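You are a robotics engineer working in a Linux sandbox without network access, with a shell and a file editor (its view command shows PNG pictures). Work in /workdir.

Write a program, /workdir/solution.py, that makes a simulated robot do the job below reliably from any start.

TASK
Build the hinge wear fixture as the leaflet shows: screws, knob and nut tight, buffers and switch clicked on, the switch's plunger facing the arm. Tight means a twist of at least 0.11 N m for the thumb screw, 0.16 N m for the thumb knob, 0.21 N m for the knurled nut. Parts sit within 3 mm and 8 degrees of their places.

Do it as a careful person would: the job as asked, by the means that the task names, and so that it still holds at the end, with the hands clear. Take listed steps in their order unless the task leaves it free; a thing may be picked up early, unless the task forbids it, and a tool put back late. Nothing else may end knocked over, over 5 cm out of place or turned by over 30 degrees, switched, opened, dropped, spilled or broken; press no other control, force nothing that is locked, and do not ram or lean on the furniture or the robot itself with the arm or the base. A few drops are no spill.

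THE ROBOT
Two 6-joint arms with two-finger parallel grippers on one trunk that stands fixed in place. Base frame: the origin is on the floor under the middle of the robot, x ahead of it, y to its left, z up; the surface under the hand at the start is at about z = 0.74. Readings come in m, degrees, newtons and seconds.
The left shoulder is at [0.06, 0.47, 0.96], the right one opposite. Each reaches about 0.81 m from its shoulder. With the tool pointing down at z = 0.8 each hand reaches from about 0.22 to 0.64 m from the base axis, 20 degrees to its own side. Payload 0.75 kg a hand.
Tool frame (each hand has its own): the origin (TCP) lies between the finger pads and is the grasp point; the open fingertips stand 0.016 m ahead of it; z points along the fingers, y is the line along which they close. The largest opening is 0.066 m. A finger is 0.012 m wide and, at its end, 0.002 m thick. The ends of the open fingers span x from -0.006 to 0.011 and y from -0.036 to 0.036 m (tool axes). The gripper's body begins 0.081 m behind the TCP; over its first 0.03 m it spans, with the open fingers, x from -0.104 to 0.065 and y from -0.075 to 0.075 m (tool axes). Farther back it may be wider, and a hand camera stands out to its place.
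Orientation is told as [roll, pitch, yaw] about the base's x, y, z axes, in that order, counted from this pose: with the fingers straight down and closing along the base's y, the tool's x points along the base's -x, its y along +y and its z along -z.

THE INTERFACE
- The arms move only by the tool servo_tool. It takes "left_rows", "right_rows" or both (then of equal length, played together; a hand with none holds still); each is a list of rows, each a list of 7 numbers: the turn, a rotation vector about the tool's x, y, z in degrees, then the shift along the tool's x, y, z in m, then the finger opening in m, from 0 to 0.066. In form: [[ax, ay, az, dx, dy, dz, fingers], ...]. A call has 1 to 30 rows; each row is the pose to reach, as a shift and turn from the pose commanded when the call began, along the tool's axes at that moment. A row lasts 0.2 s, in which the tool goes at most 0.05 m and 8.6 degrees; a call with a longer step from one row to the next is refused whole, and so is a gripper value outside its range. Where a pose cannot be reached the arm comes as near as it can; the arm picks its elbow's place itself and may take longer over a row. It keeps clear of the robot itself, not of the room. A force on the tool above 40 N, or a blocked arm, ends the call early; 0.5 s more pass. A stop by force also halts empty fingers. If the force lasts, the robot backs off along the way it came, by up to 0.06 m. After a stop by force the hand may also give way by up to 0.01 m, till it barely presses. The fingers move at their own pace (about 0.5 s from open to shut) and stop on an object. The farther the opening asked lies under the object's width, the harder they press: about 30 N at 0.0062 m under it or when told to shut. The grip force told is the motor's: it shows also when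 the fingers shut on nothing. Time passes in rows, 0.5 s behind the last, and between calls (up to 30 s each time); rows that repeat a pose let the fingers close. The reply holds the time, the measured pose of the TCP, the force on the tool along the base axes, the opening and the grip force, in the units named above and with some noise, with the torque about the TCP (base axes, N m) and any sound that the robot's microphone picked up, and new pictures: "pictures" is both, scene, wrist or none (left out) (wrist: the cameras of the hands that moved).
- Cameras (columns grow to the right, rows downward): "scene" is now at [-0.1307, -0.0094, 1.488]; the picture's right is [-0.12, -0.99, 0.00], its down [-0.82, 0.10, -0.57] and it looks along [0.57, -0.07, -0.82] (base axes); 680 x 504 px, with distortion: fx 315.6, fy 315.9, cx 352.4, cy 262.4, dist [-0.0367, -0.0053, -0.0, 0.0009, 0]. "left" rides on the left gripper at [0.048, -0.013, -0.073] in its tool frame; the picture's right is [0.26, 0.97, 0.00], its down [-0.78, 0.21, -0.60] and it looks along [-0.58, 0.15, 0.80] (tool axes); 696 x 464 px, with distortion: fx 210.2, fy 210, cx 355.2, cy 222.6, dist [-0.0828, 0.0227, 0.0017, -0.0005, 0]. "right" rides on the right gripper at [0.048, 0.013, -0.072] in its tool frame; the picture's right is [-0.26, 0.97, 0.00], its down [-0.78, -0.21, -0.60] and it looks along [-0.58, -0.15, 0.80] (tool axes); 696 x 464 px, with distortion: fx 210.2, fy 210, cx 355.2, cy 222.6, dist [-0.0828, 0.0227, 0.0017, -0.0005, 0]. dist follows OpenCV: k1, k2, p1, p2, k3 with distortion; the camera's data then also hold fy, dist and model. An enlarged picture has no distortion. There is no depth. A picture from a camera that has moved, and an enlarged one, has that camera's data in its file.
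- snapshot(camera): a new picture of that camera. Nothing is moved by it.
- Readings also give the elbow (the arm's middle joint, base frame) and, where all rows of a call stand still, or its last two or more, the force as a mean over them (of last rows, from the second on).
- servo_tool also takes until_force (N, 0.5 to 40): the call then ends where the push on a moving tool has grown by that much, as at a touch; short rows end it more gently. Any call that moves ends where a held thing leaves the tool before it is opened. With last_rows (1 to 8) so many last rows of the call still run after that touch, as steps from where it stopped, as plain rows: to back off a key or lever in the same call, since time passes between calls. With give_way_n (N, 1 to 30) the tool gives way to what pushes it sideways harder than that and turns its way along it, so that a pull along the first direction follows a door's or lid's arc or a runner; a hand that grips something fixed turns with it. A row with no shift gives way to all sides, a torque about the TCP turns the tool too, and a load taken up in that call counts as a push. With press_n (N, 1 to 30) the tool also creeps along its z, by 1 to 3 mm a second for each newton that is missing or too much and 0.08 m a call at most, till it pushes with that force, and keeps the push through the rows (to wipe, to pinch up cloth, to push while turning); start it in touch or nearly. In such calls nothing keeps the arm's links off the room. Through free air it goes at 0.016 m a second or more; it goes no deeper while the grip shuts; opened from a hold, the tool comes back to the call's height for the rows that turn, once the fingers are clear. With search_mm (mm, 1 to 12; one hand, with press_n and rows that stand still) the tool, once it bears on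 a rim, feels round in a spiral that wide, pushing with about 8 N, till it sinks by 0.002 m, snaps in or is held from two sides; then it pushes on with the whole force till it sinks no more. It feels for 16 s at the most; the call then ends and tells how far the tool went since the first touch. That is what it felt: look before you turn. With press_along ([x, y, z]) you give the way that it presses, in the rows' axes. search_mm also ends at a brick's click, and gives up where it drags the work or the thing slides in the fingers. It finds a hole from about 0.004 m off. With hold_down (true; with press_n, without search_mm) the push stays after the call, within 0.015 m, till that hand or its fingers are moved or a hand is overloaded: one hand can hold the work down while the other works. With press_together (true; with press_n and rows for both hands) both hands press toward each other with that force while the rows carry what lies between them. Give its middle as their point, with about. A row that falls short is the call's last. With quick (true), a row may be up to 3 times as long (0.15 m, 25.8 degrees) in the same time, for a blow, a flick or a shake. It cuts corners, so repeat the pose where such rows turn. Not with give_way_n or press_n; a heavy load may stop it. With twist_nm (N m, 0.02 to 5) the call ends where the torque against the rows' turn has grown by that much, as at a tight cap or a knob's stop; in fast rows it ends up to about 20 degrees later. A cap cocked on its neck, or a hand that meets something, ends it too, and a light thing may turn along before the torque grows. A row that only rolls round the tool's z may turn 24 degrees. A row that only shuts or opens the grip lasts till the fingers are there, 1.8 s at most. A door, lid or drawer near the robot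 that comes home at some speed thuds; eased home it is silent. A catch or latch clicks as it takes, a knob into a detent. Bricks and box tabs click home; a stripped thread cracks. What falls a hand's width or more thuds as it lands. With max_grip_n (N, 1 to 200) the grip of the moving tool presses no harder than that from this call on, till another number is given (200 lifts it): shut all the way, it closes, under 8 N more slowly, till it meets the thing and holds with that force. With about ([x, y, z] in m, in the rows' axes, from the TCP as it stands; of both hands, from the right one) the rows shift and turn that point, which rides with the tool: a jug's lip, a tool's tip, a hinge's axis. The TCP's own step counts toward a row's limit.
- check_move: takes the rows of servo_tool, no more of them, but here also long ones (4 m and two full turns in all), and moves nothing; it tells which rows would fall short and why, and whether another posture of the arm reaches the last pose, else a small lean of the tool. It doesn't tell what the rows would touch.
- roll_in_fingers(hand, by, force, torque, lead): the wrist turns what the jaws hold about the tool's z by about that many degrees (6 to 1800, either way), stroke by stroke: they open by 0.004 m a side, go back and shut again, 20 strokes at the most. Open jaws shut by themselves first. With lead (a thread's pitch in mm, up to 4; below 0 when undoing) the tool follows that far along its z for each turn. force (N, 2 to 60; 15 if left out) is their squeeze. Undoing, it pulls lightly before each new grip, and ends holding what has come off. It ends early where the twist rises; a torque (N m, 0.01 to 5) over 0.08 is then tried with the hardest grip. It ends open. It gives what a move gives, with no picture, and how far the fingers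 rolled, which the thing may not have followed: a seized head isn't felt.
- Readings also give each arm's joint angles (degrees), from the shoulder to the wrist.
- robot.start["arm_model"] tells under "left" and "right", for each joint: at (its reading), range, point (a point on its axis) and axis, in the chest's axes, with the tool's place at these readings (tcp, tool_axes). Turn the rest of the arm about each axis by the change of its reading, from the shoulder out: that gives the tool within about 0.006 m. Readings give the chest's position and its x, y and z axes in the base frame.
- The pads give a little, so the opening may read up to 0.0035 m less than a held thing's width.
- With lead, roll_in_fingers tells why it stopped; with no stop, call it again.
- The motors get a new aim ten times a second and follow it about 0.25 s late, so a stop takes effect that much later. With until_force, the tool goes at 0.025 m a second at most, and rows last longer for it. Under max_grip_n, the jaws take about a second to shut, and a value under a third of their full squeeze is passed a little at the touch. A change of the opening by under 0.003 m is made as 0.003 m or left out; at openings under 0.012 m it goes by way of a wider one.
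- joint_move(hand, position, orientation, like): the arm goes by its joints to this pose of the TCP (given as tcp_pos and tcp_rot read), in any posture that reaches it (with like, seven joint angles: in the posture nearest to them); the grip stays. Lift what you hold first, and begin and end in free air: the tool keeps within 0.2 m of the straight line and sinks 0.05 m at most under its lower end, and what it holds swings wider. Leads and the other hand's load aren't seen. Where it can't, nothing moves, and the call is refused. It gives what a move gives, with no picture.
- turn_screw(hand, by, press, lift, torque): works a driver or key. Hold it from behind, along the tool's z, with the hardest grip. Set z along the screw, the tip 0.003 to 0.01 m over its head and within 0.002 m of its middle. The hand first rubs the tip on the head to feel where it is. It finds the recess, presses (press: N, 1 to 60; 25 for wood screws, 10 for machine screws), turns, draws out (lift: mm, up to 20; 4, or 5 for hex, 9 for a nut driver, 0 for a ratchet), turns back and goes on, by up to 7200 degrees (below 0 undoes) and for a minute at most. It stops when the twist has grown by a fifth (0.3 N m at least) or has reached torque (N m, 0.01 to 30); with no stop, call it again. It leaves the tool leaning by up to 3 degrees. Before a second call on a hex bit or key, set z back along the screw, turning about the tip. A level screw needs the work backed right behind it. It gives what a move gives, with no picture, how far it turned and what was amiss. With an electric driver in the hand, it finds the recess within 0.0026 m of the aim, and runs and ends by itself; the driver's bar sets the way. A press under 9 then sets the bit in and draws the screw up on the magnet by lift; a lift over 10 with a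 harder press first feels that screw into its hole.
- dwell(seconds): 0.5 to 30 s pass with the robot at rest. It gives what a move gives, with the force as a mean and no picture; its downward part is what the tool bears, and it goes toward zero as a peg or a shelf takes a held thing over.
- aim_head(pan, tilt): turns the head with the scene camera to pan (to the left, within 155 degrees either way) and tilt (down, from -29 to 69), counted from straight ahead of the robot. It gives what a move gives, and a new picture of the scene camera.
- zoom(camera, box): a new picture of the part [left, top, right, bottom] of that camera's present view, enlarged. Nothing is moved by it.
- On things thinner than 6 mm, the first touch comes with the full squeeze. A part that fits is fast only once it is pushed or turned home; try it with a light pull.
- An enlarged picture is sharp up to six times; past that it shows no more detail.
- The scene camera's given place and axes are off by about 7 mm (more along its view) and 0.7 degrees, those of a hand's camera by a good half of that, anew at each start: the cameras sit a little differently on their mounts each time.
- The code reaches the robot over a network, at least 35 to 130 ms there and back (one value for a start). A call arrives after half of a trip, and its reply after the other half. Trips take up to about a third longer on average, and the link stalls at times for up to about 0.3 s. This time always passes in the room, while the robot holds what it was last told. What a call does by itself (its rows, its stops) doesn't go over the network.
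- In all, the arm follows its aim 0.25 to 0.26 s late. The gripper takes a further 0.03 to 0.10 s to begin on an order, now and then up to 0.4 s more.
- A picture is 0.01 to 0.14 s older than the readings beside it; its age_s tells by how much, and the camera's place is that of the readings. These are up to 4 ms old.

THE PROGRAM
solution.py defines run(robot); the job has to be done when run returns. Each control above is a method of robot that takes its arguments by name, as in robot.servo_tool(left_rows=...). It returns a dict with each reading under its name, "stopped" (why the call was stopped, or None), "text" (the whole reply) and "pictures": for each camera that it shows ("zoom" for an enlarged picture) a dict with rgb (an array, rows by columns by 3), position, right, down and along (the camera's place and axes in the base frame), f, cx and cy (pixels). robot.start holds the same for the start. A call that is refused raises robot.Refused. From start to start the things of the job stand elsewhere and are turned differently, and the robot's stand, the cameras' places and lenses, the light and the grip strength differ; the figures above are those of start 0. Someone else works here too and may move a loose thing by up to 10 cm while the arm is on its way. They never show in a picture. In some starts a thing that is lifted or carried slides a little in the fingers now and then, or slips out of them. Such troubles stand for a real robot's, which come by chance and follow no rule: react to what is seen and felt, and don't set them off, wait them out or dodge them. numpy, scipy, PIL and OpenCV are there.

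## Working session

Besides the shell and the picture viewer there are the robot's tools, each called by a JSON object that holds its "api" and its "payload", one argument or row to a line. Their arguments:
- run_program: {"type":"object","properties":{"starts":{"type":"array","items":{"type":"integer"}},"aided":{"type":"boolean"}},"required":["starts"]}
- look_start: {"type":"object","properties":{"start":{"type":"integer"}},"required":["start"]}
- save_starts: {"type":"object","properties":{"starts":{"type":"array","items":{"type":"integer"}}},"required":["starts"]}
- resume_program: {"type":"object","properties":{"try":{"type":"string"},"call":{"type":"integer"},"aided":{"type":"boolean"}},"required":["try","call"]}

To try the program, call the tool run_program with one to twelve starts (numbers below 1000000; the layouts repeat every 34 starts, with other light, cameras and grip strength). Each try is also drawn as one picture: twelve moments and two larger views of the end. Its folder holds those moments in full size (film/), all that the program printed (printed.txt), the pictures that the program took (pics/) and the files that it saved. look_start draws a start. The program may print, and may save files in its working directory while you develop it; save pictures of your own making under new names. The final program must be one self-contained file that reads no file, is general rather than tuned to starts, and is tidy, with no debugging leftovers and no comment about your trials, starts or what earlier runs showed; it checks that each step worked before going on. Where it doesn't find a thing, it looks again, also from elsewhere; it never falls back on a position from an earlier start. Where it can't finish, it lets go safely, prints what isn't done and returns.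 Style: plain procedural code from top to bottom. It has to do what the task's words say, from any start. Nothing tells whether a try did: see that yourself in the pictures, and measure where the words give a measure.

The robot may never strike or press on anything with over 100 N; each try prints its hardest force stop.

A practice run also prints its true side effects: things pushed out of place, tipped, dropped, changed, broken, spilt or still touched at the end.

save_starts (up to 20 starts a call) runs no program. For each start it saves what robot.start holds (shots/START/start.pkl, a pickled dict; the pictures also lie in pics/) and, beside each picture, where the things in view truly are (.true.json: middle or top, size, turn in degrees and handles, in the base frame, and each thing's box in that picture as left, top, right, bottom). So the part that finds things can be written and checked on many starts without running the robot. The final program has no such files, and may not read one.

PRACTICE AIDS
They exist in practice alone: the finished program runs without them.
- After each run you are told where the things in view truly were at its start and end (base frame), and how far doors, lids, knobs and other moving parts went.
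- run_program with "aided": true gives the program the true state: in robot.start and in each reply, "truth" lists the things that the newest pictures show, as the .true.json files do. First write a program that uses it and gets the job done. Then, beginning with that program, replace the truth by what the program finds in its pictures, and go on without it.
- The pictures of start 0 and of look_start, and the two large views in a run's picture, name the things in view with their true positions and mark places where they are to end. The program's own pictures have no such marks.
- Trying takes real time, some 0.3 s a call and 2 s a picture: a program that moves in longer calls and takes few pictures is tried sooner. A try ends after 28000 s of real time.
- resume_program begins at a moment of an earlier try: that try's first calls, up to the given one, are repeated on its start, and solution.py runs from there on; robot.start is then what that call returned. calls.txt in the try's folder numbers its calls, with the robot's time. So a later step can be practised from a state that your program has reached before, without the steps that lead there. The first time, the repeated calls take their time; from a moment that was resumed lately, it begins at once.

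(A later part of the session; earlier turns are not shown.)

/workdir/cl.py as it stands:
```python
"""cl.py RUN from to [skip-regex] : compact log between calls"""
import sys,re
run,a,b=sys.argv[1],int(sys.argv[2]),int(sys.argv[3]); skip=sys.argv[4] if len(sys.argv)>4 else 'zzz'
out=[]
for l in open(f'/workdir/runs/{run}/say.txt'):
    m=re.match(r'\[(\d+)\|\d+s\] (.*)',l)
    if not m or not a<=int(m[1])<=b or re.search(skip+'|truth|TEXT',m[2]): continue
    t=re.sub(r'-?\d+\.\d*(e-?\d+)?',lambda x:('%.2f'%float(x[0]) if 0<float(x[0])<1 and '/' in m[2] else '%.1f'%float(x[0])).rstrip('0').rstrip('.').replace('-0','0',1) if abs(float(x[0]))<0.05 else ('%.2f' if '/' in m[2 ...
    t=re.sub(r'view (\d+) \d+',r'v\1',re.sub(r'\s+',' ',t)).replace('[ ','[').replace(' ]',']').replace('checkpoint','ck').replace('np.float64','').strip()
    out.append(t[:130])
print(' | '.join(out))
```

{"api": "run_program", "payload": {
  "starts": [54,55,56,57,58,59,60,61,62,63,64,65]
}}

```text
start 54: the program ran to its end; ended at 2527 s after 1357 calls; force stops 0; side effects: none; picture: runs/046_start54/film.png
truly, at the start (base frame, m): hinge fixture middle [0.505, 0.05, 0.775], turned -90.0 degrees; pin bracket middle [0.564, 0.43, 0.782], turned -56.0 degrees; thrust washer middle [0.396, 0.422, 0.758], turned -93.0 degrees; thrust bearing middle [0.38, 0.517, 0.747], turned -99.0 degrees; door arm middle [0.619, 0.21, 0.772], turned -86.0 degrees; flanged bush middle [0.396, 0.098, 0.749], turned -165.0 degrees; spacer sleeve middle [0.383, 0.148, 0.75], turned 5.0 degrees; top washer middle [0.392, 0.362, 0.758], turned -93.0 degrees; black load disc middle [0.443, -0.19, 0.746], turned -159.0 degrees; silver load disc middle [0.537, -0.271, 0.746], turned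 -122.0 degrees; gold load disc middle [0.621, -0.132, 0.746], turned -80.0 degrees; thumb screw middle [0.285, 0.358, 0.749], turned 169.0 degrees; thumb screw middle [0.285, -0.005, 0.749], turned 92.0 degrees; thumb knob middle [0.386, 0.015, 0.748], turned 58.0 degrees; knurled nut middle [0.311, -0.306, 0.748], turned 35.0 degrees; count switch middle [0.495, -0.391, 0.753], turned 99.0 degrees
truly, at the end (base frame, m): hinge fixture middle [0.4, 0.044, 0.775], turned -92.0 degrees; pin bracket middle [0.402, 0.141, 0.822], turned -92.0 degrees; thrust washer middle [0.401, 0.119, 0.787], turned 160.0 degrees; thrust bearing middle [0.401, 0.119, 0.796], turned -99.0 degrees; door arm middle [0.399, 0.033, 0.836], turned -92.0 degrees; flanged bush middle [0.402, 0.119, 0.814], turned -172.0 degrees; spacer sleeve middle [0.402, 0.118, 0.833], turned -10.0 degrees; top washer middle [0.402, 0.118, 0.845], turned 174.0 degrees; black load disc middle [0.396, -0.042, 0.821], turned 63.0 degrees; silver load disc middle [0.396, -0.042, 0.833], turned 176.0 degrees; gold load disc middle [0.396, -0.042, 0.845], turned -127.0 degrees; thumb screw middle [0.384, 0.167, 0.787], turned 152.0 degrees; thumb screw middle [0.424, 0.166, 0.787], turned 19.0 degrees; thumb knob middle [0.401, 0.119, 0.856], turned 94.0 degrees; knurled nut middle [0.396, -0.042, 0.859], turned -14.0 degrees; count switch middle [0.446, 0.022, 0.8], turned -92.0 degrees
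Setback: the sleeve is not where it was

start 55: the program ran to its end; ended at 2927 s after 1615 calls; force stops 1, the hardest at 40 N; side effects: none; picture: runs/046_start55/film.png
truly, at the start (base frame, m): hinge fixture middle [0.578, -0.046, 0.775], turned -102.0 degrees; pin bracket middle [0.383, 0.003, 0.782], turned 13.0 degrees; thrust washer middle [0.42, 0.345, 0.758], turned -90.0 degrees; thrust bearing middle [0.353, 0.167, 0.747], turned 178.0 degrees; door arm middle [0.403, -0.169, 0.772], turned -73.0 degrees; flanged bush middle [0.56, 0.341, 0.749], turned 23.0 degrees; spacer sleeve middle [0.428, 0.403, 0.75], turned -120.0 degrees; top washer middle [0.42, 0.285, 0.758], turned -90.0 degrees; black load disc middle [0.62, -0.336, 0.746], turned -60.0 degrees; silver load disc middle [0.453, -0.327, 0.746], turned -50.0 degrees; gold load disc middle [0.485, -0.517, 0.746], turned -152.0 degrees; thumb screw middle [0.554, 0.232, 0.749], turned -180.0 degrees; thumb screw middle [0.397, 0.085, 0.749], turned -28.0 degrees; thumb knob middle [0.355, 0.248, 0.748], turned 125.0 degrees; knurled nut middle [0.728, -0.397, 0.748], turned -168.0 degrees; count switch middle [0.474, -0.423, 0.753], turned 29.0 degrees
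truly, at the end (base frame, m): hinge fixture middle [0.422, -0.044, 0.775], turned -93.0 degrees; pin bracket middle [0.427, 0.053, 0.822], turned -93.0 degrees; thrust washer middle [0.426, 0.031, 0.787], turned 139.0 degrees; thrust bearing middle [0.425, 0.031, 0.796], turned 158.0 degrees; door arm middle [0.422, -0.055, 0.836], turned -94.0 degrees; flanged bush middle [0.426, 0.031, 0.814], turned 64.0 degrees; spacer sleeve middle [0.426, 0.031, 0.833], turned -64.0 degrees; top washer middle [0.426, 0.031, 0.845], turned -101.0 degrees; black load disc middle [0.417, -0.13, 0.821], turned -5.0 degrees; silver load disc middle [0.417, -0.13, 0.833], turned -18.0 degrees; gold load disc middle [0.417, -0.13, 0.845], turned 144.0 degrees; thumb screw middle [0.448, 0.078, 0.787], turned 47.0 degrees; thumb screw middle [0.408, 0.08, 0.787], turned -168.0 degrees; thumb knob middle [0.425, 0.031, 0.856], turned -158.0 degrees; knurled nut middle [0.417, -0.13, 0.859], turned 82.0 degrees; count switch middle [0.468, -0.066, 0.8], turned -93.0 degrees
Setback: the gold disc is not where it was
Setback: the bearing is not where it was
Setback: the gold disc is not where it was

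start 56: the program ran to its end; ended at 2400 s after 1359 calls; force stops 0; side effects: none; picture: runs/046_start56/film.png
truly, at the start (base frame, m): hinge fixture middle [0.505, 0.05, 0.775], turned -90.0 degrees; pin bracket middle [0.551, 0.36, 0.782], turned -101.0 degrees; thrust washer middle [0.387, 0.446, 0.758], turned -91.0 degrees; thrust bearing middle [0.535, 0.508, 0.747], turned -145.0 degrees; door arm middle [0.367, -0.02, 0.772], turned -92.0 degrees; flanged bush middle [0.303, 0.293, 0.749], turned 97.0 degrees; spacer sleeve middle [0.313, 0.248, 0.75], turned -31.0 degrees; top washer middle [0.386, 0.386, 0.758], turned -91.0 degrees; black load disc middle [0.566, -0.272, 0.746], turned 1.0 degrees; silver load disc middle [0.456, -0.151, 0.746], turned -84.0 degrees; gold load disc middle [0.442, -0.28, 0.746], turned -92.0 degrees; thumb screw middle [0.37, 0.183, 0.749], turned 39.0 degrees; thumb screw middle [0.304, 0.039, 0.749], turned 83.0 degrees; thumb knob middle [0.506, 0.266, 0.748], turned -93.0 degrees; knurled nut middle [0.629, -0.057, 0.748], turned 135.0 degrees; count switch middle [0.566, -0.434, 0.753], turned 33.0 degrees
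truly, at the end (base frame, m): hinge fixture middle [0.398, 0.043, 0.775], turned -93.0 degrees; pin bracket middle [0.402, 0.14, 0.822], turned -92.0 degrees; thrust washer middle [0.401, 0.119, 0.787], turned -168.0 degrees; door arm middle [0.398, 0.033, 0.836], turned -93.0 degrees; flanged bush middle [0.402, 0.118, 0.814], turned 154.0 degrees; spacer sleeve middle [0.402, 0.118, 0.833], turned -45.0 degrees; top washer middle [0.402, 0.118, 0.845], turned -19.0 degrees; black load disc middle [0.394, -0.042, 0.821], turned 72.0 degrees; silver load disc middle [0.394, -0.042, 0.833], turned -72.0 degrees; gold load disc middle [0.394, -0.042, 0.845], turned 147.0 degrees; thumb screw middle [0.424, 0.165, 0.787], turned 47.0 degrees; thumb screw middle [0.384, 0.167, 0.787], turned -155.0 degrees; thumb knob middle [0.401, 0.118, 0.856], turned -91.0 degrees; knurled nut middle [0.394, -0.042, 0.859], turned 61.0 degrees; count switch middle [0.444, 0.021, 0.8], turned -93.0 degrees; stop buffer middle [0.343, -0.083, 0.807], turned 108.0 degrees
Setback: the first screw is not where it was

start 57: the program ran to its end; ended at 2645 s after 1308 calls; force stops 0; side effects: none; picture: runs/046_start57/film.png
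truly, at the start (base frame, m): hinge fixture middle [0.505, 0.15, 0.775], turned -90.0 degrees; pin bracket middle [0.634, 0.276, 0.782], turned -79.0 degrees; thrust washer middle [0.399, 0.596, 0.758], turned -83.0 degrees; thrust bearing middle [0.309, 0.601, 0.747], turned 23.0 degrees; door arm middle [0.353, 0.048, 0.772], turned -82.0 degrees; flanged bush middle [0.665, 0.467, 0.749], turned 159.0 degrees; spacer sleeve middle [0.343, 0.524, 0.75], turned 74.0 degrees; top washer middle [0.407, 0.536, 0.758], turned -83.0 degrees; black load disc middle [0.547, -0.171, 0.746], turned -62.0 degrees; silver load disc middle [0.636, 0.101, 0.746], turned 28.0 degrees; gold load disc middle [0.421, -0.112, 0.746], turned -18.0 degrees; thumb screw middle [0.296, 0.463, 0.749], turned 108.0 degrees; thumb screw middle [0.551, 0.468, 0.749], turned 57.0 degrees; thumb knob middle [0.331, 0.301, 0.748], turned 168.0 degrees; knurled nut middle [0.45, -0.225, 0.748], turned -153.0 degrees; count switch middle [0.498, -0.382, 0.753], turned 171.0 degrees
truly, at the end (base frame, m): hinge fixture middle [0.462, 0.149, 0.775], turned -92.0 degrees; pin bracket middle [0.466, 0.246, 0.822], turned -92.0 degrees; thrust washer middle [0.464, 0.224, 0.787], turned -25.0 degrees; thrust bearing middle [0.464, 0.224, 0.796], turned -130.0 degrees; door arm middle [0.441, 0.126, 0.76], turned 166.0 degrees; flanged bush middle [0.665, 0.467, 0.749], turned 159.0 degrees; spacer sleeve middle [0.343, 0.524, 0.75], turned 74.0 degrees; top washer middle [0.407, 0.536, 0.758], turned -83.0 degrees; black load disc middle [0.547, -0.171, 0.746], turned -62.0 degrees; silver load disc middle [0.636, 0.101, 0.746], turned 28.0 degrees; gold load disc middle [0.421, -0.112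, 0.746], turned -18.0 degrees; thumb screw middle [0.487, 0.271, 0.787], turned 43.0 degrees; thumb screw middle [0.447, 0.273, 0.787], turned 72.0 degrees; thumb knob middle [0.331, 0.301, 0.748], turned 168.0 degrees; knurled nut middle [0.45, -0.225, 0.748], turned -153.0 degrees; count switch middle [0.498, -0.382, 0.753], turned 171.0 degrees
Setback: stopped in row 6 (left hand): the held thing left the tool; the commanded pose is now the measured one
Setback: the bracket is not where it was
Setback: stopped in row 19 (left hand): the held thing left the tool; the commanded pose is now the measured one
Setback: the door arm is not in the fingers
Setback: the door arm is not in the fingers
Setback: the door arm is not where it was
Setback: the door arm is not in the fingers
Setback: the door arm is not where it was
Setback: there is no way to take the door arm to its place
Not done: door arm, bush, sleeve, top washer, knob, black disc, silver disc, gold disc, nut, switch, first buffer, second buffer

start 58: the program ran to its end; ended at 2926 s after 1771 calls; force stops 1, the hardest at 40 N; side effects: none; picture: runs/046_start58/film.png
truly, at the start (base frame, m): hinge fixture middle [0.505, 0.15, 0.775], turned -90.0 degrees; pin bracket middle [0.508, 0.528, 0.782], turned -15.0 degrees; thrust washer middle [0.37, 0.545, 0.758], turned -90.0 degrees; thrust bearing middle [0.51, 0.443, 0.747], turned -18.0 degrees; door arm middle [0.349, 0.142, 0.772], turned -84.0 degrees; flanged bush middle [0.417, 0.508, 0.757], turned -168.0 degrees; spacer sleeve middle [0.557, 0.41, 0.75], turned 48.0 degrees; top washer middle [0.37, 0.485, 0.758], turned -90.0 degrees; black load disc middle [0.525, -0.063, 0.746], turned -95.0 degrees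; silver load disc middle [0.596, -0.259, 0.746], turned 67.0 degrees; gold load disc middle [0.39, -0.128, 0.746], turned -74.0 degrees; thumb screw middle [0.32, 0.552, 0.749], turned 48.0 degrees; thumb screw middle [0.279, 0.146, 0.749], turned -156.0 degrees; thumb knob middle [0.331, 0.622, 0.748], turned 92.0 degrees; knurled nut middle [0.646, -0.095, 0.748], turned 119.0 degrees; count switch middle [0.319, -0.077, 0.753], turned 77.0 degrees
truly, at the end (base frame, m): hinge fixture middle [0.461, 0.152, 0.775], turned -90.0 degrees; pin bracket middle [0.461, 0.249, 0.822], turned -91.0 degrees; thrust washer middle [0.461, 0.227, 0.787], turned -109.0 degrees; door arm middle [0.454, 0.144, 0.839], turned -94.0 degrees; flanged bush middle [0.461, 0.227, 0.814], turned -72.0 degrees; spacer sleeve middle [0.461, 0.227, 0.834], turned -56.0 degrees; top washer middle [0.461, 0.227, 0.846], turned 134.0 degrees; black load disc middle [0.448, 0.069, 0.827], turned -40.0 degrees; silver load disc middle [0.448, 0.069, 0.839], turned -171.0 degrees; gold load disc middle [0.449, 0.069, 0.851], turned 10.0 degrees; thumb screw middle [0.482, 0.275, 0.787], turned 59.0 degrees; thumb screw middle [0.442, 0.275, 0.787], turned 96.0 degrees; thumb knob middle [0.461, 0.227, 0.856], turned 50.0 degrees; knurled nut middle [0.45, 0.07, 0.865], turned -140.0 degrees; count switch middle [0.319, -0.077, 0.753], turned 77.0 degrees; stop buffer middle [0.496, -0.325, 0.751], turned 24.0 degrees
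Setback: the second screw does not sit on its seat
Setback: stopped in row 2 (left hand): the held thing left the tool; the commanded pose is now the measured one
Setback: the nut does not sit on its seat
Setback: the nut does not sit on its seat
Setback: the nut does not sit on its seat
Setback: stopped in row 5 (left hand): the force on the tool passed its limit at 40 N (the readings are from after the stop); the commanded pose is now the measured one
Setback: stopped in row 5 (left hand): the held thing left the tool; the commanded pose is now the measured one
Setback: there is no way to take the nut to its place
Not done: nut, switch, first buffer, second buffer

start 59: the program ran to its end; ended at 2436 s after 1345 calls; force stops 0; side effects: none; picture: runs/046_start59/film.png
truly, at the start (base frame, m): hinge fixture middle [0.554, 0.138, 0.775], turned -106.0 degrees; pin bracket middle [0.578, 0.555, 0.782], turned 5.0 degrees; thrust washer middle [0.397, 0.526, 0.758], turned -89.0 degrees; thrust bearing middle [0.35, 0.227, 0.747], turned -81.0 degrees; door arm middle [0.385, 0.074, 0.772], turned -97.0 degrees; flanged bush middle [0.707, 0.413, 0.749], turned 54.0 degrees; spacer sleeve middle [0.641, 0.388, 0.75], turned -57.0 degrees; top washer middle [0.398, 0.466, 0.758], turned -89.0 degrees; black load disc middle [0.396, -0.226, 0.746], turned -157.0 degrees; silver load disc middle [0.462, -0.087, 0.746], turned -112.0 degrees; gold load disc middle [0.481, -0.161, 0.746], turned -59.0 degrees; thumb screw middle [0.283, 0.516, 0.749], turned -165.0 degrees; thumb screw middle [0.32, 0.047, 0.749], turned -62.0 degrees; thumb knob middle [0.562, 0.342, 0.748], turned 102.0 degrees; knurled nut middle [0.684, -0.263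, 0.748], turned -38.0 degrees; count switch middle [0.49, -0.243, 0.753], turned -161.0 degrees
truly, at the end (base frame, m): hinge fixture middle [0.451, 0.142, 0.775], turned -93.0 degrees; pin bracket middle [0.455, 0.24, 0.822], turned -93.0 degrees; thrust washer middle [0.455, 0.218, 0.787], turned 163.0 degrees; thrust bearing middle [0.455, 0.217, 0.796], turned 156.0 degrees; door arm middle [0.451, 0.132, 0.836], turned -93.0 degrees; flanged bush middle [0.455, 0.217, 0.814], turned -26.0 degrees; spacer sleeve middle [0.455, 0.218, 0.833], turned 147.0 degrees; top washer middle [0.455, 0.218, 0.845], turned -168.0 degrees; black load disc middle [0.447, 0.057, 0.821], turned 111.0 degrees; silver load disc middle [0.447, 0.057, 0.833], turned 140.0 degrees; gold load disc middle [0.447, 0.058, 0.845], turned 44.0 degrees; thumb screw middle [0.436, 0.266, 0.787], turned 26.0 degrees; thumb screw middle [0.476, 0.264, 0.787], turned 48.0 degrees; thumb knob middle [0.454, 0.218, 0.856], turned 66.0 degrees; knurled nut middle [0.446, 0.058, 0.859], turned -4.0 degrees; count switch middle [0.497, 0.12, 0.8], turned -93.0 degrees

start 60: the program ran to its end; ended at 2434 s after 1344 calls; force stops 1, the hardest at 40 N; side effects: none; picture: runs/046_start60/film.png
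truly, at the start (base frame, m): hinge fixture middle [0.558, 0.077, 0.775], turned -104.0 degrees; pin bracket middle [0.64, 0.375, 0.782], turned 107.0 degrees; thrust washer middle [0.37, 0.495, 0.758], turned -90.0 degrees; thrust bearing middle [0.36, 0.607, 0.747], turned 178.0 degrees; door arm middle [0.346, 0.083, 0.772], turned 112.0 degrees; flanged bush middle [0.519, 0.432, 0.749], turned -69.0 degrees; spacer sleeve middle [0.52, 0.315, 0.75], turned 88.0 degrees; top washer middle [0.37, 0.435, 0.758], turned -90.0 degrees; black load disc middle [0.497, -0.216, 0.746], turned 176.0 degrees; silver load disc middle [0.343, -0.21, 0.746], turned -93.0 degrees; gold load disc middle [0.387, -0.082, 0.746], turned -99.0 degrees; thumb screw middle [0.305, 0.505, 0.749], turned 143.0 degrees; thumb screw middle [0.352, 0.263, 0.749], turned -30.0 degrees; thumb knob middle [0.477, 0.529, 0.748], turned -157.0 degrees; knurled nut middle [0.425, -0.158, 0.748], turned 113.0 degrees; count switch middle [0.578, -0.378, 0.753], turned 14.0 degrees
truly, at the end (base frame, m): hinge fixture middle [0.4, 0.041, 0.775], turned -94.0 degrees; pin bracket middle [0.405, 0.138, 0.822], turned -93.0 degrees; thrust washer middle [0.404, 0.116, 0.787], turned 176.0 degrees; thrust bearing middle [0.404, 0.117, 0.796], turned -139.0 degrees; door arm middle [0.399, 0.03, 0.836], turned -94.0 degrees; flanged bush middle [0.404, 0.116, 0.814], turned 18.0 degrees; spacer sleeve middle [0.404, 0.116, 0.833], turned 88.0 degrees; top washer middle [0.404, 0.116, 0.845], turned -30.0 degrees; black load disc middle [0.394, -0.045, 0.821], turned -128.0 degrees; silver load disc middle [0.394, -0.045, 0.833], turned -170.0 degrees; gold load disc middle [0.393, -0.045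, 0.845], turned -11.0 degrees; thumb screw middle [0.387, 0.165, 0.787], turned 180.0 degrees; thumb screw middle [0.427, 0.163, 0.787], turned -77.0 degrees; thumb knob middle [0.404, 0.116, 0.856], turned -92.0 degrees; knurled nut middle [0.394, -0.045, 0.859], turned -3.0 degrees; count switch middle [0.445, 0.018, 0.8], turned -94.0 degrees
Setback: stopped in row 4 (right hand): the held thing left the tool; the commanded pose is now the measured one

start 61: the program ran to its end; ended at 2413 s after 1305 calls; force stops 0; side effects: none; picture: runs/046_start61/film.png
truly, at the start (base frame, m): hinge fixture middle [0.554, 0.012, 0.775], turned 93.0 degrees; pin bracket middle [0.568, 0.424, 0.782], turned 0.0 degrees; thrust washer middle [0.37, 0.395, 0.758], turned -90.0 degrees; thrust bearing middle [0.306, 0.327, 0.747], turned 104.0 degrees; door arm middle [0.345, -0.005, 0.772], turned -90.0 degrees; flanged bush middle [0.483, 0.443, 0.749], turned -86.0 degrees; spacer sleeve middle [0.357, -0.143, 0.75], turned 43.0 degrees; top washer middle [0.37, 0.335, 0.758], turned -90.0 degrees; black load disc middle [0.4, -0.542, 0.746], turned -151.0 degrees; silver load disc middle [0.331, -0.293, 0.746], turned 176.0 degrees; gold load disc middle [0.561, -0.404, 0.746], turned -54.0 degrees; thumb screw middle [0.429, 0.463, 0.749], turned 101.0 degrees; thumb screw middle [0.603, 0.234, 0.749], turned -147.0 degrees; thumb knob middle [0.51, 0.245, 0.748], turned 150.0 degrees; knurled nut middle [0.42, 0.115, 0.748], turned 61.0 degrees; count switch middle [0.41, -0.362, 0.753], turned -67.0 degrees
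truly, at the end (base frame, m): hinge fixture middle [0.42, 0.003, 0.775], turned 92.0 degrees; pin bracket middle [0.424, -0.094, 0.822], turned 92.0 degrees; thrust washer middle [0.423, -0.073, 0.787], turned 63.0 degrees; thrust bearing middle [0.423, -0.072, 0.796], turned 166.0 degrees; door arm middle [0.42, 0.014, 0.836], turned 91.0 degrees; flanged bush middle [0.423, -0.072, 0.814], turned -66.0 degrees; spacer sleeve middle [0.423, -0.072, 0.833], turned 85.0 degrees; top washer middle [0.423, -0.072, 0.845], turned 60.0 degrees; black load disc middle [0.418, 0.089, 0.821], turned -165.0 degrees; silver load disc middle [0.418, 0.089, 0.833], turned 115.0 degrees; gold load disc middle [0.418, 0.089, 0.845], turned 97.0 degrees; thumb screw middle [0.405, -0.12, 0.787], turned 122.0 degrees; thumb screw middle [0.445, -0.119, 0.787], turned -30.0 degrees; thumb knob middle [0.423, -0.072, 0.856], turned 116.0 degrees; knurled nut middle [0.418, 0.089, 0.859], turned -133.0 degrees; count switch middle [0.373, 0.021, 0.8], turned 92.0 degrees

start 62: the program ran to its end; ended at 2423 s after 1353 calls; force stops 0; side effects: none; picture: runs/046_start62/film.png
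truly, at the start (base frame, m): hinge fixture middle [0.505, 0.05, 0.775], turned -90.0 degrees; pin bracket middle [0.574, 0.297, 0.782], turned 176.0 degrees; thrust washer middle [0.37, 0.445, 0.758], turned -90.0 degrees; thrust bearing middle [0.568, 0.434, 0.747], turned 177.0 degrees; door arm middle [0.345, 0.035, 0.772], turned 72.0 degrees; flanged bush middle [0.303, 0.277, 0.749], turned -87.0 degrees; spacer sleeve middle [0.58, 0.371, 0.75], turned -22.0 degrees; top washer middle [0.37, 0.385, 0.758], turned -90.0 degrees; black load disc middle [0.317, -0.436, 0.746], turned -69.0 degrees; silver load disc middle [0.441, -0.295, 0.746], turned -173.0 degrees; gold load disc middle [0.553, -0.217, 0.746], turned -88.0 degrees; thumb screw middle [0.403, 0.487, 0.749], turned 52.0 degrees; thumb screw middle [0.482, 0.265, 0.749], turned 43.0 degrees; thumb knob middle [0.358, 0.188, 0.748], turned 7.0 degrees; knurled nut middle [0.544, -0.439, 0.748], turned -118.0 degrees; count switch middle [0.516, -0.16, 0.753], turned 178.0 degrees
truly, at the end (base frame, m): hinge fixture middle [0.399, 0.039, 0.775], turned -92.0 degrees; pin bracket middle [0.401, 0.136, 0.822], turned -92.0 degrees; thrust washer middle [0.401, 0.114, 0.787], turned -70.0 degrees; door arm middle [0.399, 0.029, 0.836], turned -92.0 degrees; flanged bush middle [0.401, 0.114, 0.814], turned 20.0 degrees; spacer sleeve middle [0.401, 0.114, 0.833], turned -69.0 degrees; top washer middle [0.401, 0.114, 0.845], turned -47.0 degrees; black load disc middle [0.396, -0.046, 0.821], turned 21.0 degrees; silver load disc middle [0.396, -0.046, 0.833], turned 143.0 degrees; gold load disc middle [0.396, -0.046, 0.845], turned 3.0 degrees; thumb screw middle [0.383, 0.162, 0.787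], turned -24.0 degrees; thumb screw middle [0.423, 0.161, 0.787], turned 33.0 degrees; thumb knob middle [0.401, 0.114, 0.856], turned 55.0 degrees; knurled nut middle [0.396, -0.046, 0.859], turned -174.0 degrees; count switch middle [0.445, 0.017, 0.8], turned -92.0 degrees; stop buffer middle [0.345, -0.088, 0.807], turned -10.0 degrees

start 63: the program ran to its end; ended at 2482 s after 1333 calls; force stops 0; side effects: none; picture: runs/046_start63/film.png
truly, at the start (base frame, m): hinge fixture middle [0.59, 0.149, 0.775], turned -91.0 degrees; pin bracket middle [0.587, 0.388, 0.782], turned 67.0 degrees; thrust washer middle [0.366, 0.571, 0.758], turned -94.0 degrees; thrust bearing middle [0.464, 0.289, 0.747], turned 107.0 degrees; door arm middle [0.336, 0.221, 0.772], turned -86.0 degrees; flanged bush middle [0.424, 0.223, 0.749], turned -79.0 degrees; spacer sleeve middle [0.495, 0.468, 0.75], turned 78.0 degrees; top washer middle [0.362, 0.511, 0.758], turned -94.0 degrees; black load disc middle [0.331, -0.227, 0.746], turned 110.0 degrees; silver load disc middle [0.374, 0.033, 0.746], turned 172.0 degrees; gold load disc middle [0.43, -0.081, 0.746], turned 84.0 degrees; thumb screw middle [0.445, 0.381, 0.749], turned 131.0 degrees; thumb screw middle [0.339, 0.066, 0.749], turned -133.0 degrees; thumb knob middle [0.569, 0.523, 0.748], turned 107.0 degrees; knurled nut middle [0.395, -0.33, 0.748], turned 15.0 degrees; count switch middle [0.504, -0.204, 0.753], turned 75.0 degrees
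truly, at the end (base frame, m): hinge fixture middle [0.453, 0.147, 0.775], turned -90.0 degrees; pin bracket middle [0.453, 0.244, 0.822], turned -90.0 degrees; thrust washer middle [0.454, 0.222, 0.787], turned 163.0 degrees; thrust bearing middle [0.453, 0.222, 0.796], turned -132.0 degrees; door arm middle [0.453, 0.139, 0.836], turned -91.0 degrees; flanged bush middle [0.454, 0.223, 0.814], turned 22.0 degrees; spacer sleeve middle [0.454, 0.223, 0.833], turned 155.0 degrees; top washer middle [0.454, 0.222, 0.845], turned -53.0 degrees; black load disc middle [0.452, 0.063, 0.821], turned 4.0 degrees; silver load disc middle [0.452, 0.064, 0.833], turned -56.0 degrees; gold load disc middle [0.452, 0.064, 0.845], turned 124.0 degrees; thumb screw middle [0.474, 0.27, 0.787], turned 66.0 degrees; thumb screw middle [0.434, 0.27, 0.787], turned 65.0 degrees; thumb knob middle [0.453, 0.222, 0.856], turned -143.0 degrees; knurled nut middle [0.452, 0.064, 0.859], turned -90.0 degrees; count switch middle [0.5, 0.127, 0.8], turned -91.0 degrees

start 64: the program ran to its end; ended at 1832 s after 895 calls; force stops 0; side effects: none; picture: runs/046_start64/film.png
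truly, at the start (base frame, m): hinge fixture middle [0.505, 0.05, 0.775], turned -90.0 degrees; pin bracket middle [0.539, 0.285, 0.782], turned -81.0 degrees; thrust washer middle [0.32, 0.442, 0.758], turned -92.0 degrees; thrust bearing middle [0.68, 0.37, 0.747], turned 45.0 degrees; door arm middle [0.323, 0.0, 0.772], turned -97.0 degrees; flanged bush middle [0.319, 0.531, 0.749], turned 88.0 degrees; spacer sleeve middle [0.307, 0.173, 0.75], turned -53.0 degrees; top washer middle [0.318, 0.382, 0.758], turned -92.0 degrees; black load disc middle [0.745, -0.289, 0.746], turned -124.0 degrees; silver load disc middle [0.558, -0.191, 0.746], turned -58.0 degrees; gold load disc middle [0.557, -0.325, 0.746], turned 41.0 degrees; thumb screw middle [0.469, 0.329, 0.749], turned -45.0 degrees; thumb screw middle [0.36, 0.412, 0.758], turned 82.0 degrees; thumb knob middle [0.505, 0.387, 0.748], turned 164.0 degrees; knurled nut middle [0.308, -0.345, 0.748], turned 141.0 degrees; count switch middle [0.399, -0.181, 0.753], turned 137.0 degrees
truly, at the end (base frame, m): hinge fixture middle [0.405, 0.04, 0.775], turned -92.0 degrees; pin bracket middle [0.408, 0.136, 0.822], turned -93.0 degrees; thrust washer middle [0.408, 0.115, 0.787], turned 174.0 degrees; thrust bearing middle [0.407, 0.115, 0.796], turned -52.0 degrees; door arm middle [0.402, 0.002, 0.824], turned 88.0 degrees; flanged bush middle [0.319, 0.531, 0.749], turned 88.0 degrees; spacer sleeve middle [0.449, 0.283, 0.75], turned -67.0 degrees; top washer middle [0.318, 0.382, 0.758], turned -92.0 degrees; black load disc middle [0.745, -0.289, 0.746], turned -124.0 degrees; silver load disc middle [0.558, -0.191, 0.746], turned -58.0 degrees; gold load disc middle [0.557, -0.325, 0.746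], turned 41.0 degrees; thumb screw middle [0.429, 0.162, 0.787], turned 17.0 degrees; thumb screw middle [0.389, 0.163, 0.787], turned -48.0 degrees; thumb knob middle [0.505, 0.387, 0.748], turned 164.0 degrees; knurled nut middle [0.308, -0.345, 0.748], turned 141.0 degrees; count switch middle [0.405, -0.215, 0.753], turned 30.0 degrees
Setback: stopped in row 22 (left hand): the held thing left the tool; the commanded pose is now the measured one
Setback: the door arm is not where it was
Setback: stopped in row 6 (left hand): the held thing left the tool; the commanded pose is now the measured one
Setback: the door arm is not in the fingers
Setback: the door arm does not sit on its seat
Setback: the door arm is not where it was
Setback: a place is out of reach
Not done: door arm, bush, sleeve, top washer, knob, black disc, silver disc, gold disc, nut, switch, first buffer, second buffer

start 65: the program ran to its end; ended at 2670 s after 1460 calls; force stops 0; side effects: none; picture: runs/046_start65/film.png
truly, at the start (base frame, m): hinge fixture middle [0.578, 0.111, 0.775], turned 87.0 degrees; pin bracket middle [0.575, 0.417, 0.782], turned 67.0 degrees; thrust washer middle [0.37, 0.495, 0.758], turned -90.0 degrees; thrust bearing middle [0.513, 0.517, 0.747], turned -144.0 degrees; door arm middle [0.312, 0.201, 0.772], turned 90.0 degrees; flanged bush middle [0.648, 0.302, 0.749], turned 163.0 degrees; spacer sleeve middle [0.459, 0.574, 0.75], turned -180.0 degrees; top washer middle [0.37, 0.435, 0.758], turned -90.0 degrees; black load disc middle [0.417, 0.06, 0.746], turned 167.0 degrees; silver load disc middle [0.381, -0.358, 0.746], turned -34.0 degrees; gold load disc middle [0.604, -0.343, 0.746], turned 158.0 degrees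; thumb screw middle [0.49, 0.456, 0.749], turned -79.0 degrees; thumb screw middle [0.388, 0.158, 0.749], turned 92.0 degrees; thumb knob middle [0.306, 0.457, 0.748], turned -74.0 degrees; knurled nut middle [0.451, -0.141, 0.748], turned 83.0 degrees; count switch middle [0.417, -0.21, 0.753], turned 106.0 degrees
truly, at the end (base frame, m): hinge fixture middle [0.404, 0.066, 0.775], turned 91.0 degrees; pin bracket middle [0.406, -0.031, 0.822], turned 91.0 degrees; thrust washer middle [0.406, -0.009, 0.787], turned -113.0 degrees; thrust bearing middle [0.406, -0.009, 0.796], turned -172.0 degrees; door arm middle [0.403, 0.077, 0.836], turned 91.0 degrees; flanged bush middle [0.405, -0.009, 0.814], turned 158.0 degrees; spacer sleeve middle [0.405, -0.009, 0.833], turned -163.0 degrees; top washer middle [0.405, -0.009, 0.845], turned 3.0 degrees; black load disc middle [0.402, 0.152, 0.821], turned -73.0 degrees; silver load disc middle [0.402, 0.153, 0.833], turned -76.0 degrees; gold load disc middle [0.402, 0.153, 0.845], turned 111.0 degrees; thumb screw middle [0.427, -0.057, 0.787], turned -167.0 degrees; thumb screw middle [0.387, -0.058, 0.787], turned -20.0 degrees; thumb knob middle [0.405, -0.009, 0.856], turned 61.0 degrees; knurled nut middle [0.402, 0.152, 0.859], turned -32.0 degrees; count switch middle [0.357, 0.085, 0.8], turned 91.0 degrees
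Setback: stopped in row 1 (left hand): the held thing left the tool; the commanded pose is now the measured one
Setback: the fingers miss the first screw
```

```bash
cd /workdir; grep -n "route door arm" runs/046_start57/say.txt | head -3; grep -n "route door arm" runs/046_start64/say.txt | head -3; a=$(grep "mounted bearing" runs/046_start57/say.txt | head -1 | sed 's/^\[\([0-9]*\).*/\1/'); python cl.py 046_start57 $a 1400 'settle|goal|lookout' | sed -e 's/; the commanded pose is now the measured one//g' -e 's/missing \[\] weak \[\]//g' | fold -w 200
```

```text
27:[74|453s] route door arm left [340.  35.   0.] tilt 15.0 15.0 grip [90.  0.  8.] costs [0.25 0.14 6.07]
38:[98|608s] route door arm left [320. -25.   0.] tilt 15.0 15.0 grip [90.  0.  8.] costs [0.45 0.25 6.6 ]
417:[728|2114s] route door arm left final tilt 0.0 0.0 grip [90.  0.  8.] costs [0.   0.02 0.  ]
27:[80|503s] route door arm left [620. 405.   0.] tilt 10.0 10.0 grip [90.  0.  8.] costs [0.11 0.06 7.63]
415:[614|1874s] route door arm left final tilt 0.0 0.0 grip [90.  0.  8.] costs [0.   0.16 0.  ]
431:[642|1940s] route door arm left final tilt 15.0 15.0 grip [90.  0.  8.] costs [0.48 0.49 0.  ]
v85 check bearing 0.98/161 | check bearing [0 -0.2 0 -0.6 -1.0 -2.6] | ck put bearing 728 | ck mounted bearing 728 | route door arm left final tilt 0 0 grip [90.0 0 8.0] costs [0 0 0] | v86 spot door 
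arm 0.98/415 | spot [-0.8 0.3 0.3] [0 0 0.1] at [320.6 60.8 32.8] 0 | v87 spot door arm 1.00/383 | spot [-0.1 -0.9 -0.1] [0 0 0] at [320.5 59.9 32.7] 0 | v88 hold door arm 1.00/303 | hold gap 33.7 tur
n [0 -0.5 -0.1] shift [-0.1 0.1 0] | ck fetched door arm 738 | STOPPED stopped in row 19 (left hand): the held thing left the tool | SETBACK stopped in row 19 (left hand): the held thing left the tool
 | ck setback 740 | view 89 table;  odd [('door arm', 20, 18)] | v90 seat fixture 0.93/539 | fixture [0.2 -0.3 -0.2] [0.1 -0.1 0.1] | v91 check door arm 0.20/508 | check door arm [-0.3 -0.8 -0.8 -0.6 
2.4 7.5] | v92 seat fixture 0.94/524 | fixture [-0.2 0 -0.1] [0.1 0 -0.1] | v93 check door arm 0.22/506 | check door arm [-0.3 -0.7 -0.8 -0.4 2.7 7.9] | v94 seat fixture 0.99/203 | fixture [0.1 -0.1 -
0.1] [0 0 0] | v95 check door arm 0.34/218 | check door arm [0.2 -0.2 0.6 0.1 0.8 2.6] | view 96 table;  odd [('door arm', 19, 18)] | route door arm left [320.0 -25.0 0] tilt 19.0 0 grip [160.0 0 48.0
] costs [2.4 0.4 7.2] | v97 spot door arm 0.75/375 | spot [-11.3 -3.5 10.5] [5.8 0 0.7] at [432.6 95.8 57.2] 25.0 | v98 spot door arm 0.75/410 | spot [0.2 -3.6 1.9] [3.0 -0.7 0] at [432.8 92.2 59.0] 2
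8.0 | SETBACK the door arm is not in the fingers | ck setback 794 | view 99 table; missing [] weak [('door arm', (1.1))] odd [('door arm', 19, 18)] | v100 seat fixture 0.94/449 | fixture [0.1 -0.1 -0.
1] [0 -0.1 0] | v101 check door arm 0.22/519 | check door arm [-1.4 -1.2 0.2 -0.4 3.9 11.9] | v102 seat fixture 0.89/218 | fixture [-0.2 0 0.1] [0.1 0.1 0] | v103 check door arm 0.18/537 | check door 
arm [-0.7 -0.1 0.3 -0.1 -0.9 1.6] | v104 seat fixture 0.98/258 | fixture [0.1 0.1 -0.2] [0 0 0] | v105 check door arm 0.39/275 | check door arm [-0.6 -0.7 0.2 -1.5 1.3 20.5] | view 106 table; missing 
[] weak [('door arm', (1.1))] odd [('door arm', 19, 18)] | route door arm left [320.0 -45.0 0] tilt 19.0 0 grip [160.0 0 48.0] costs [2.4 0.6 7.3] | v107 spot door arm 0.75/401 | spot [-11.0 -4.6 11.1
] [6.1 0.2 0.9] at [432.6 94.8 57.7] 25.0 | v108 spot door arm 0.76/408 | spot [-0.2 -3.6 1.4] [3.3 -1.1 -0.3] at [432.4 91.2 59.1] 29.0 | SETBACK the door arm is not in the fingers | ck setback 842 |
 view 109 table; missing [] weak [('door arm', (0.9))] odd [('door arm', 19, 18)] | v110 seat fixture 1.00/135 | fixture [-0.2 -0.4 -0.3] [0 -0.1 0] | v111 check door arm 0.35/190 | check door arm [-0
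.5 0.6 -0.1 -0.5 -1.8 -1.0] | v112 seat fixture 0.97/304 | fixture [0 0.2 0.3] [0.1 -0.1 0] | v113 check door arm 0.24/301 | check door arm [0 -0.3 1.2 0.2 1.5 5.6] | v114 seat fixture 0.93/294 | fixt
ure [0 -0.1 0] [0 0 0] | v115 check door arm 0.18/393 | check door arm [0.3 -0.7 -0.4 0.4 0.4 3.2] | view 116 table; missing ['door arm'] weak [] odd [] | view 117 table; missing ['door arm'] weak [('
fixture', (0.8)), ('rack', (0.8)), ('switch', (0.8)), ('black disc', (0.8)), ('silver | view 118 table; missing ['door arm'] weak [('fixture', (0.7)), ('rack', (0.7)), ('switch', (0.7)), ('black disc'
, (0.7)), ('silver | view 119 table; missing ['door arm'] weak [] odd [] | view 120 table; missing ['door arm'] weak [('fixture', (0.4)), ('rack', (0.4)), ('switch', (0.4)), ('black disc', (0.4)), ('s
ilver | view 121 table; missing ['door arm'] weak [] odd [] | view 122 table; missing ['door arm'] weak [('fixture', (0.8)), ('rack', (0.8)), ('switch', (0.8)), ('black disc', (0.8)), ('silver | view 
123 table; missing ['door arm'] weak [('fixture', (0.5)), ('rack', (0.5)), ('switch', (0.5)), ('black disc', (0.5)), ('silver | view 124 table; missing ['door arm'] weak [('fixture', (1.3)), ('rack', 
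(1.3)), ('switch', (1.3)), ('black disc', (1.3)), ('silver | view 125 table; missing ['door arm'] weak [] odd [] | view 126 table; missing ['door arm'] weak [('fixture', (0.7)), ('rack', (0.7)), ('swi
tch', (0.7)), ('black disc', (0.7)), ('silver | view 127 table; missing ['door arm'] weak [] odd [] | view 128 table; missing ['door arm'] weak [('fixture', (0.4)), ('rack', (0.4)), ('switch', (0.4)),
 ('black disc', (0.4)), ('silver | view 129 table; missing ['door arm'] weak [] odd [] | view 130 table; missing ['door arm'] weak [('fixture', (0.8)), ('rack', (0.8)), ('switch', (0.8)), ('black disc
', (0.8)), ('silver | view 131 table; missing [] weak [('fixture', (0.5)), ('rack', (0.5)), ('door arm', (1.3)), ('switch', (0.5)), ('black disc', (0.5) | route door arm left [320.0 205.0 0] tilt 11.0
 30.0 grip [160.0 0 48.0] costs [7.0 0.6 8.2] | v132 spot door arm 0.67/208 | spot [-3.5 13.9 -3.5] [-20.8 5.1 0.4] at [425.6 113.7 48.6] 0 | route door arm left final tilt 20.0 20.0 grip [90.0 0 8.0]
 costs [6.4 1.5 0] | v133 spot door arm 0.51/301 | SETBACK the door arm is not where it was | ck setback 976 | view 134 table; missing [] weak [('door arm', (0.9))] odd [('door arm', 21, 17)] | v135 s
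eat fixture 0.97/382 | fixture [0.2 0 -0.2] [0.2 -0.1 0] | v136 check door arm 0.17/287 | check door arm [1.1 0.4 1.7 0.5 -3.5 8.8] | v137 seat fixture 0.96/367 | fixture [-0.1 -0.3 0.1] [-0.1 -0.1 0]
 | v138 check door arm 0.19/395 | check door arm [-1.1 -0.5 -0.7 0.7 2.0 14.5] | v139 seat fixture 0.98/180 | fixture [0 0.1 0] [0 0 -0.1] | v140 check door arm 0.27/265 | check door arm [0.8 -0.4 0.4
 -0.9 -1.2 20.7] | view 141 table; missing [] weak [('door arm', (0.9))] odd [('door arm', 19, 18)] | route door arm right [320.0 -125.0 0] tilt 29.0 10.0 grip [160.0 0 48.0] costs [2.9 0.9 8.7] | v14
2 spot door arm 0.82/476 | spot [-12.7 -12.7 9.1] [24.1 -4.3 0.9] at [431.1 86.6 55.8] 44.0 | route door arm left [642.5 206.4 0] tilt 34.0 10.0 grip [160.0 0 48.0] costs [2.9 0.3 8.9] | v143 spot doo
r arm 0.86/377 | spot [0 -2.8 -1.9] [4.7 -1.0 0.2] at [431.2 83.8 53.9] 49.0 | v144 spot door arm 0.81/373 | spot [-0.7 1.9 0.3] [-6.3 0.4 -1.3] at [430.5 85.7 54.2] 42.0 | SETBACK the door arm is not
 in the fingers | ck setback 1037 | view 145 table; missing ['door arm'] weak [] odd [] | v146 seat fixture 0.97/338 | fixture [0.1 -0.1 -0.2] [0.1 -0.1 0] | v147 check door arm 0.25/316 | check door 
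arm [-0.9 -0.1 -3.5 0.7 3.1 9.1] | v148 seat fixture 0.97/413 | fixture [-0.1 -0.1 -0.1] [0.1 -0.1 0] | v149 check door arm 0.17/408 | check door arm [1.1 0.6 0.9 0.7 -4.4 5.7] | v150 seat fixture 0.9
2/245 | fixture [0.1 0 0.2] [0 0.1 0.1] | v151 check door arm 0.18/451 | check door arm [-0.1 -1.0 -0.2 0 -1.1 2.2] | view 152 table; missing ['door arm'] weak [] odd [] | view 153 table; missing ['do
or arm'] weak [('fixture', (0.8)), ('rack', (0.8)), ('switch', (0.8)), ('black disc', (0.8)), ('silver | view 154 table; missing ['door arm'] weak [('fixture', (0.8)), ('rack', (0.8)), ('switch', (0.8
)), ('black disc', (0.8)), ('silver | view 155 table; missing ['door arm'] weak [] odd [] | view 156 table; missing ['door arm'] weak [('fixture', (0.4)), ('rack', (0.4)), ('switch', (0.4)), ('black d
isc', (0.4)), ('silver | view 157 table; missing ['door arm'] weak [] odd [] | view 158 table; missing ['door arm'] weak [('fixture', (0.8)), ('rack', (0.8)), ('switch', (0.8)), ('black disc', (0.8)),
 ('silver | view 159 table; missing ['door arm'] weak [('fixture', (1.0)), ('rack', (1.0)), ('switch', (1.0)), ('black disc', (1.0)), ('silver | view 160 table; missing ['door arm'] weak [('fixture', 
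(1.0)), ('rack', (1.0)), ('switch', (1.0)), ('black disc', (1.0)), ('silver | view 161 table; missing ['door arm'] weak [('fixture', (0.7)), ('rack', (0.7)), ('switch', (0.7)), ('black disc', (0.7)), 
('silver | view 162 table; missing ['door arm'] weak [('fixture', (0.8)), ('rack', (0.8)), ('switch', (0.8)), ('black disc', (0.8)), ('silver | view 163 table; missing ['door arm'] weak [] odd [] | vi
ew 164 table; missing ['door arm'] weak [('fixture', (0.4)), ('rack', (0.4)), ('switch', (0.4)), ('black disc', (0.4)), ('silver | view 165 table; missing ['door arm'] weak [] odd [] | view 166 table;
 missing [] weak [('fixture', (0.8)), ('rack', (0.8)), ('door arm', (1.0)), ('switch', (0.8)), ('black disc', (0.8) | route door arm left final tilt 10.0 10.0 grip [90.0 0 8.0] costs [5.4 0.8 0] | v16
7 spot door arm 0.50/332 | SETBACK the door arm is not where it was | ck setback 1169 | view 168 table; missing ['door arm'] weak [] odd [] | v169 seat fixture 0.93/537 | fixture [0.1 -0.1 -0.2] [0.1 
0 0.1] | v170 check door arm 0.21/510 | check door arm [-0.4 -0.6 -0.8 -0.7 2.3 8.3] | v171 seat fixture 0.98/183 | fixture [0.1 -0.1 -0.1] [0 -0.1 -0.1] | v172 check door arm 0.27/264 | check door ar
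m [1.0 -0.6 0 -1.3 -1.6 19.9] | v173 seat fixture 0.98/189 | fixture [-0.2 0.1 0.2] [0.1 -0.1 0] | v174 check door arm 0.26/267 | check door arm [0.8 -0.5 0.1 -1.1 -1.1 20.7] | view 175 table; missing
 ['door arm'] weak [] odd [] | view 176 table; missing ['door arm'] weak [('fixture', (0.8)), ('rack', (0.8)), ('switch', (0.8)), ('black disc', (0.8)), ('silver | view 177 table; missing ['door arm']
 weak [('fixture', (1.1)), ('rack', (1.1)), ('switch', (1.1)), ('black disc', (1.1)), ('silver | view 178 table; missing ['door arm'] weak [] odd [] | view 179 table; missing ['door arm'] weak [('fixt
ure', (0.4)), ('rack', (0.4)), ('switch', (0.4)), ('black disc', (0.4)), ('silver | view 180 table; missing ['door arm'] weak [] odd [] | view 181 table; missing ['door arm'] weak [('fixture', (0.8)),
 ('rack', (0.8)), ('switch', (0.8)), ('black disc', (0.8)), ('silver | view 182 table; missing ['door arm'] weak [('fixture', (0.8)), ('rack', (0.8)), ('switch', (0.8)), ('black disc', (0.8)), ('silve
r | view 183 table; missing ['door arm'] weak [('fixture', (1.1)), ('rack', (1.1)), ('switch', (1.1)), ('black disc', (1.1)), ('silver | view 184 table; missing [] weak [('fixture', (0.5)), ('rack', (
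0.5)), ('door arm', (1.1)), ('switch', (0.5)), ('black disc', (0.5) | route door arm left [320.0 -65.0 0] tilt 0 0 grip [160.0 0 48.0] costs [2.5 1.9 8.3] | v185 spot door arm 0.89/123 | spot [-0.4 10
.1 -3.3] [-10.2 11.0 -1.4] at [426.7 117.6 45.2] 15.0 | SETBACK there is no way to take the door arm to its place | ck setback 1302 | end
```

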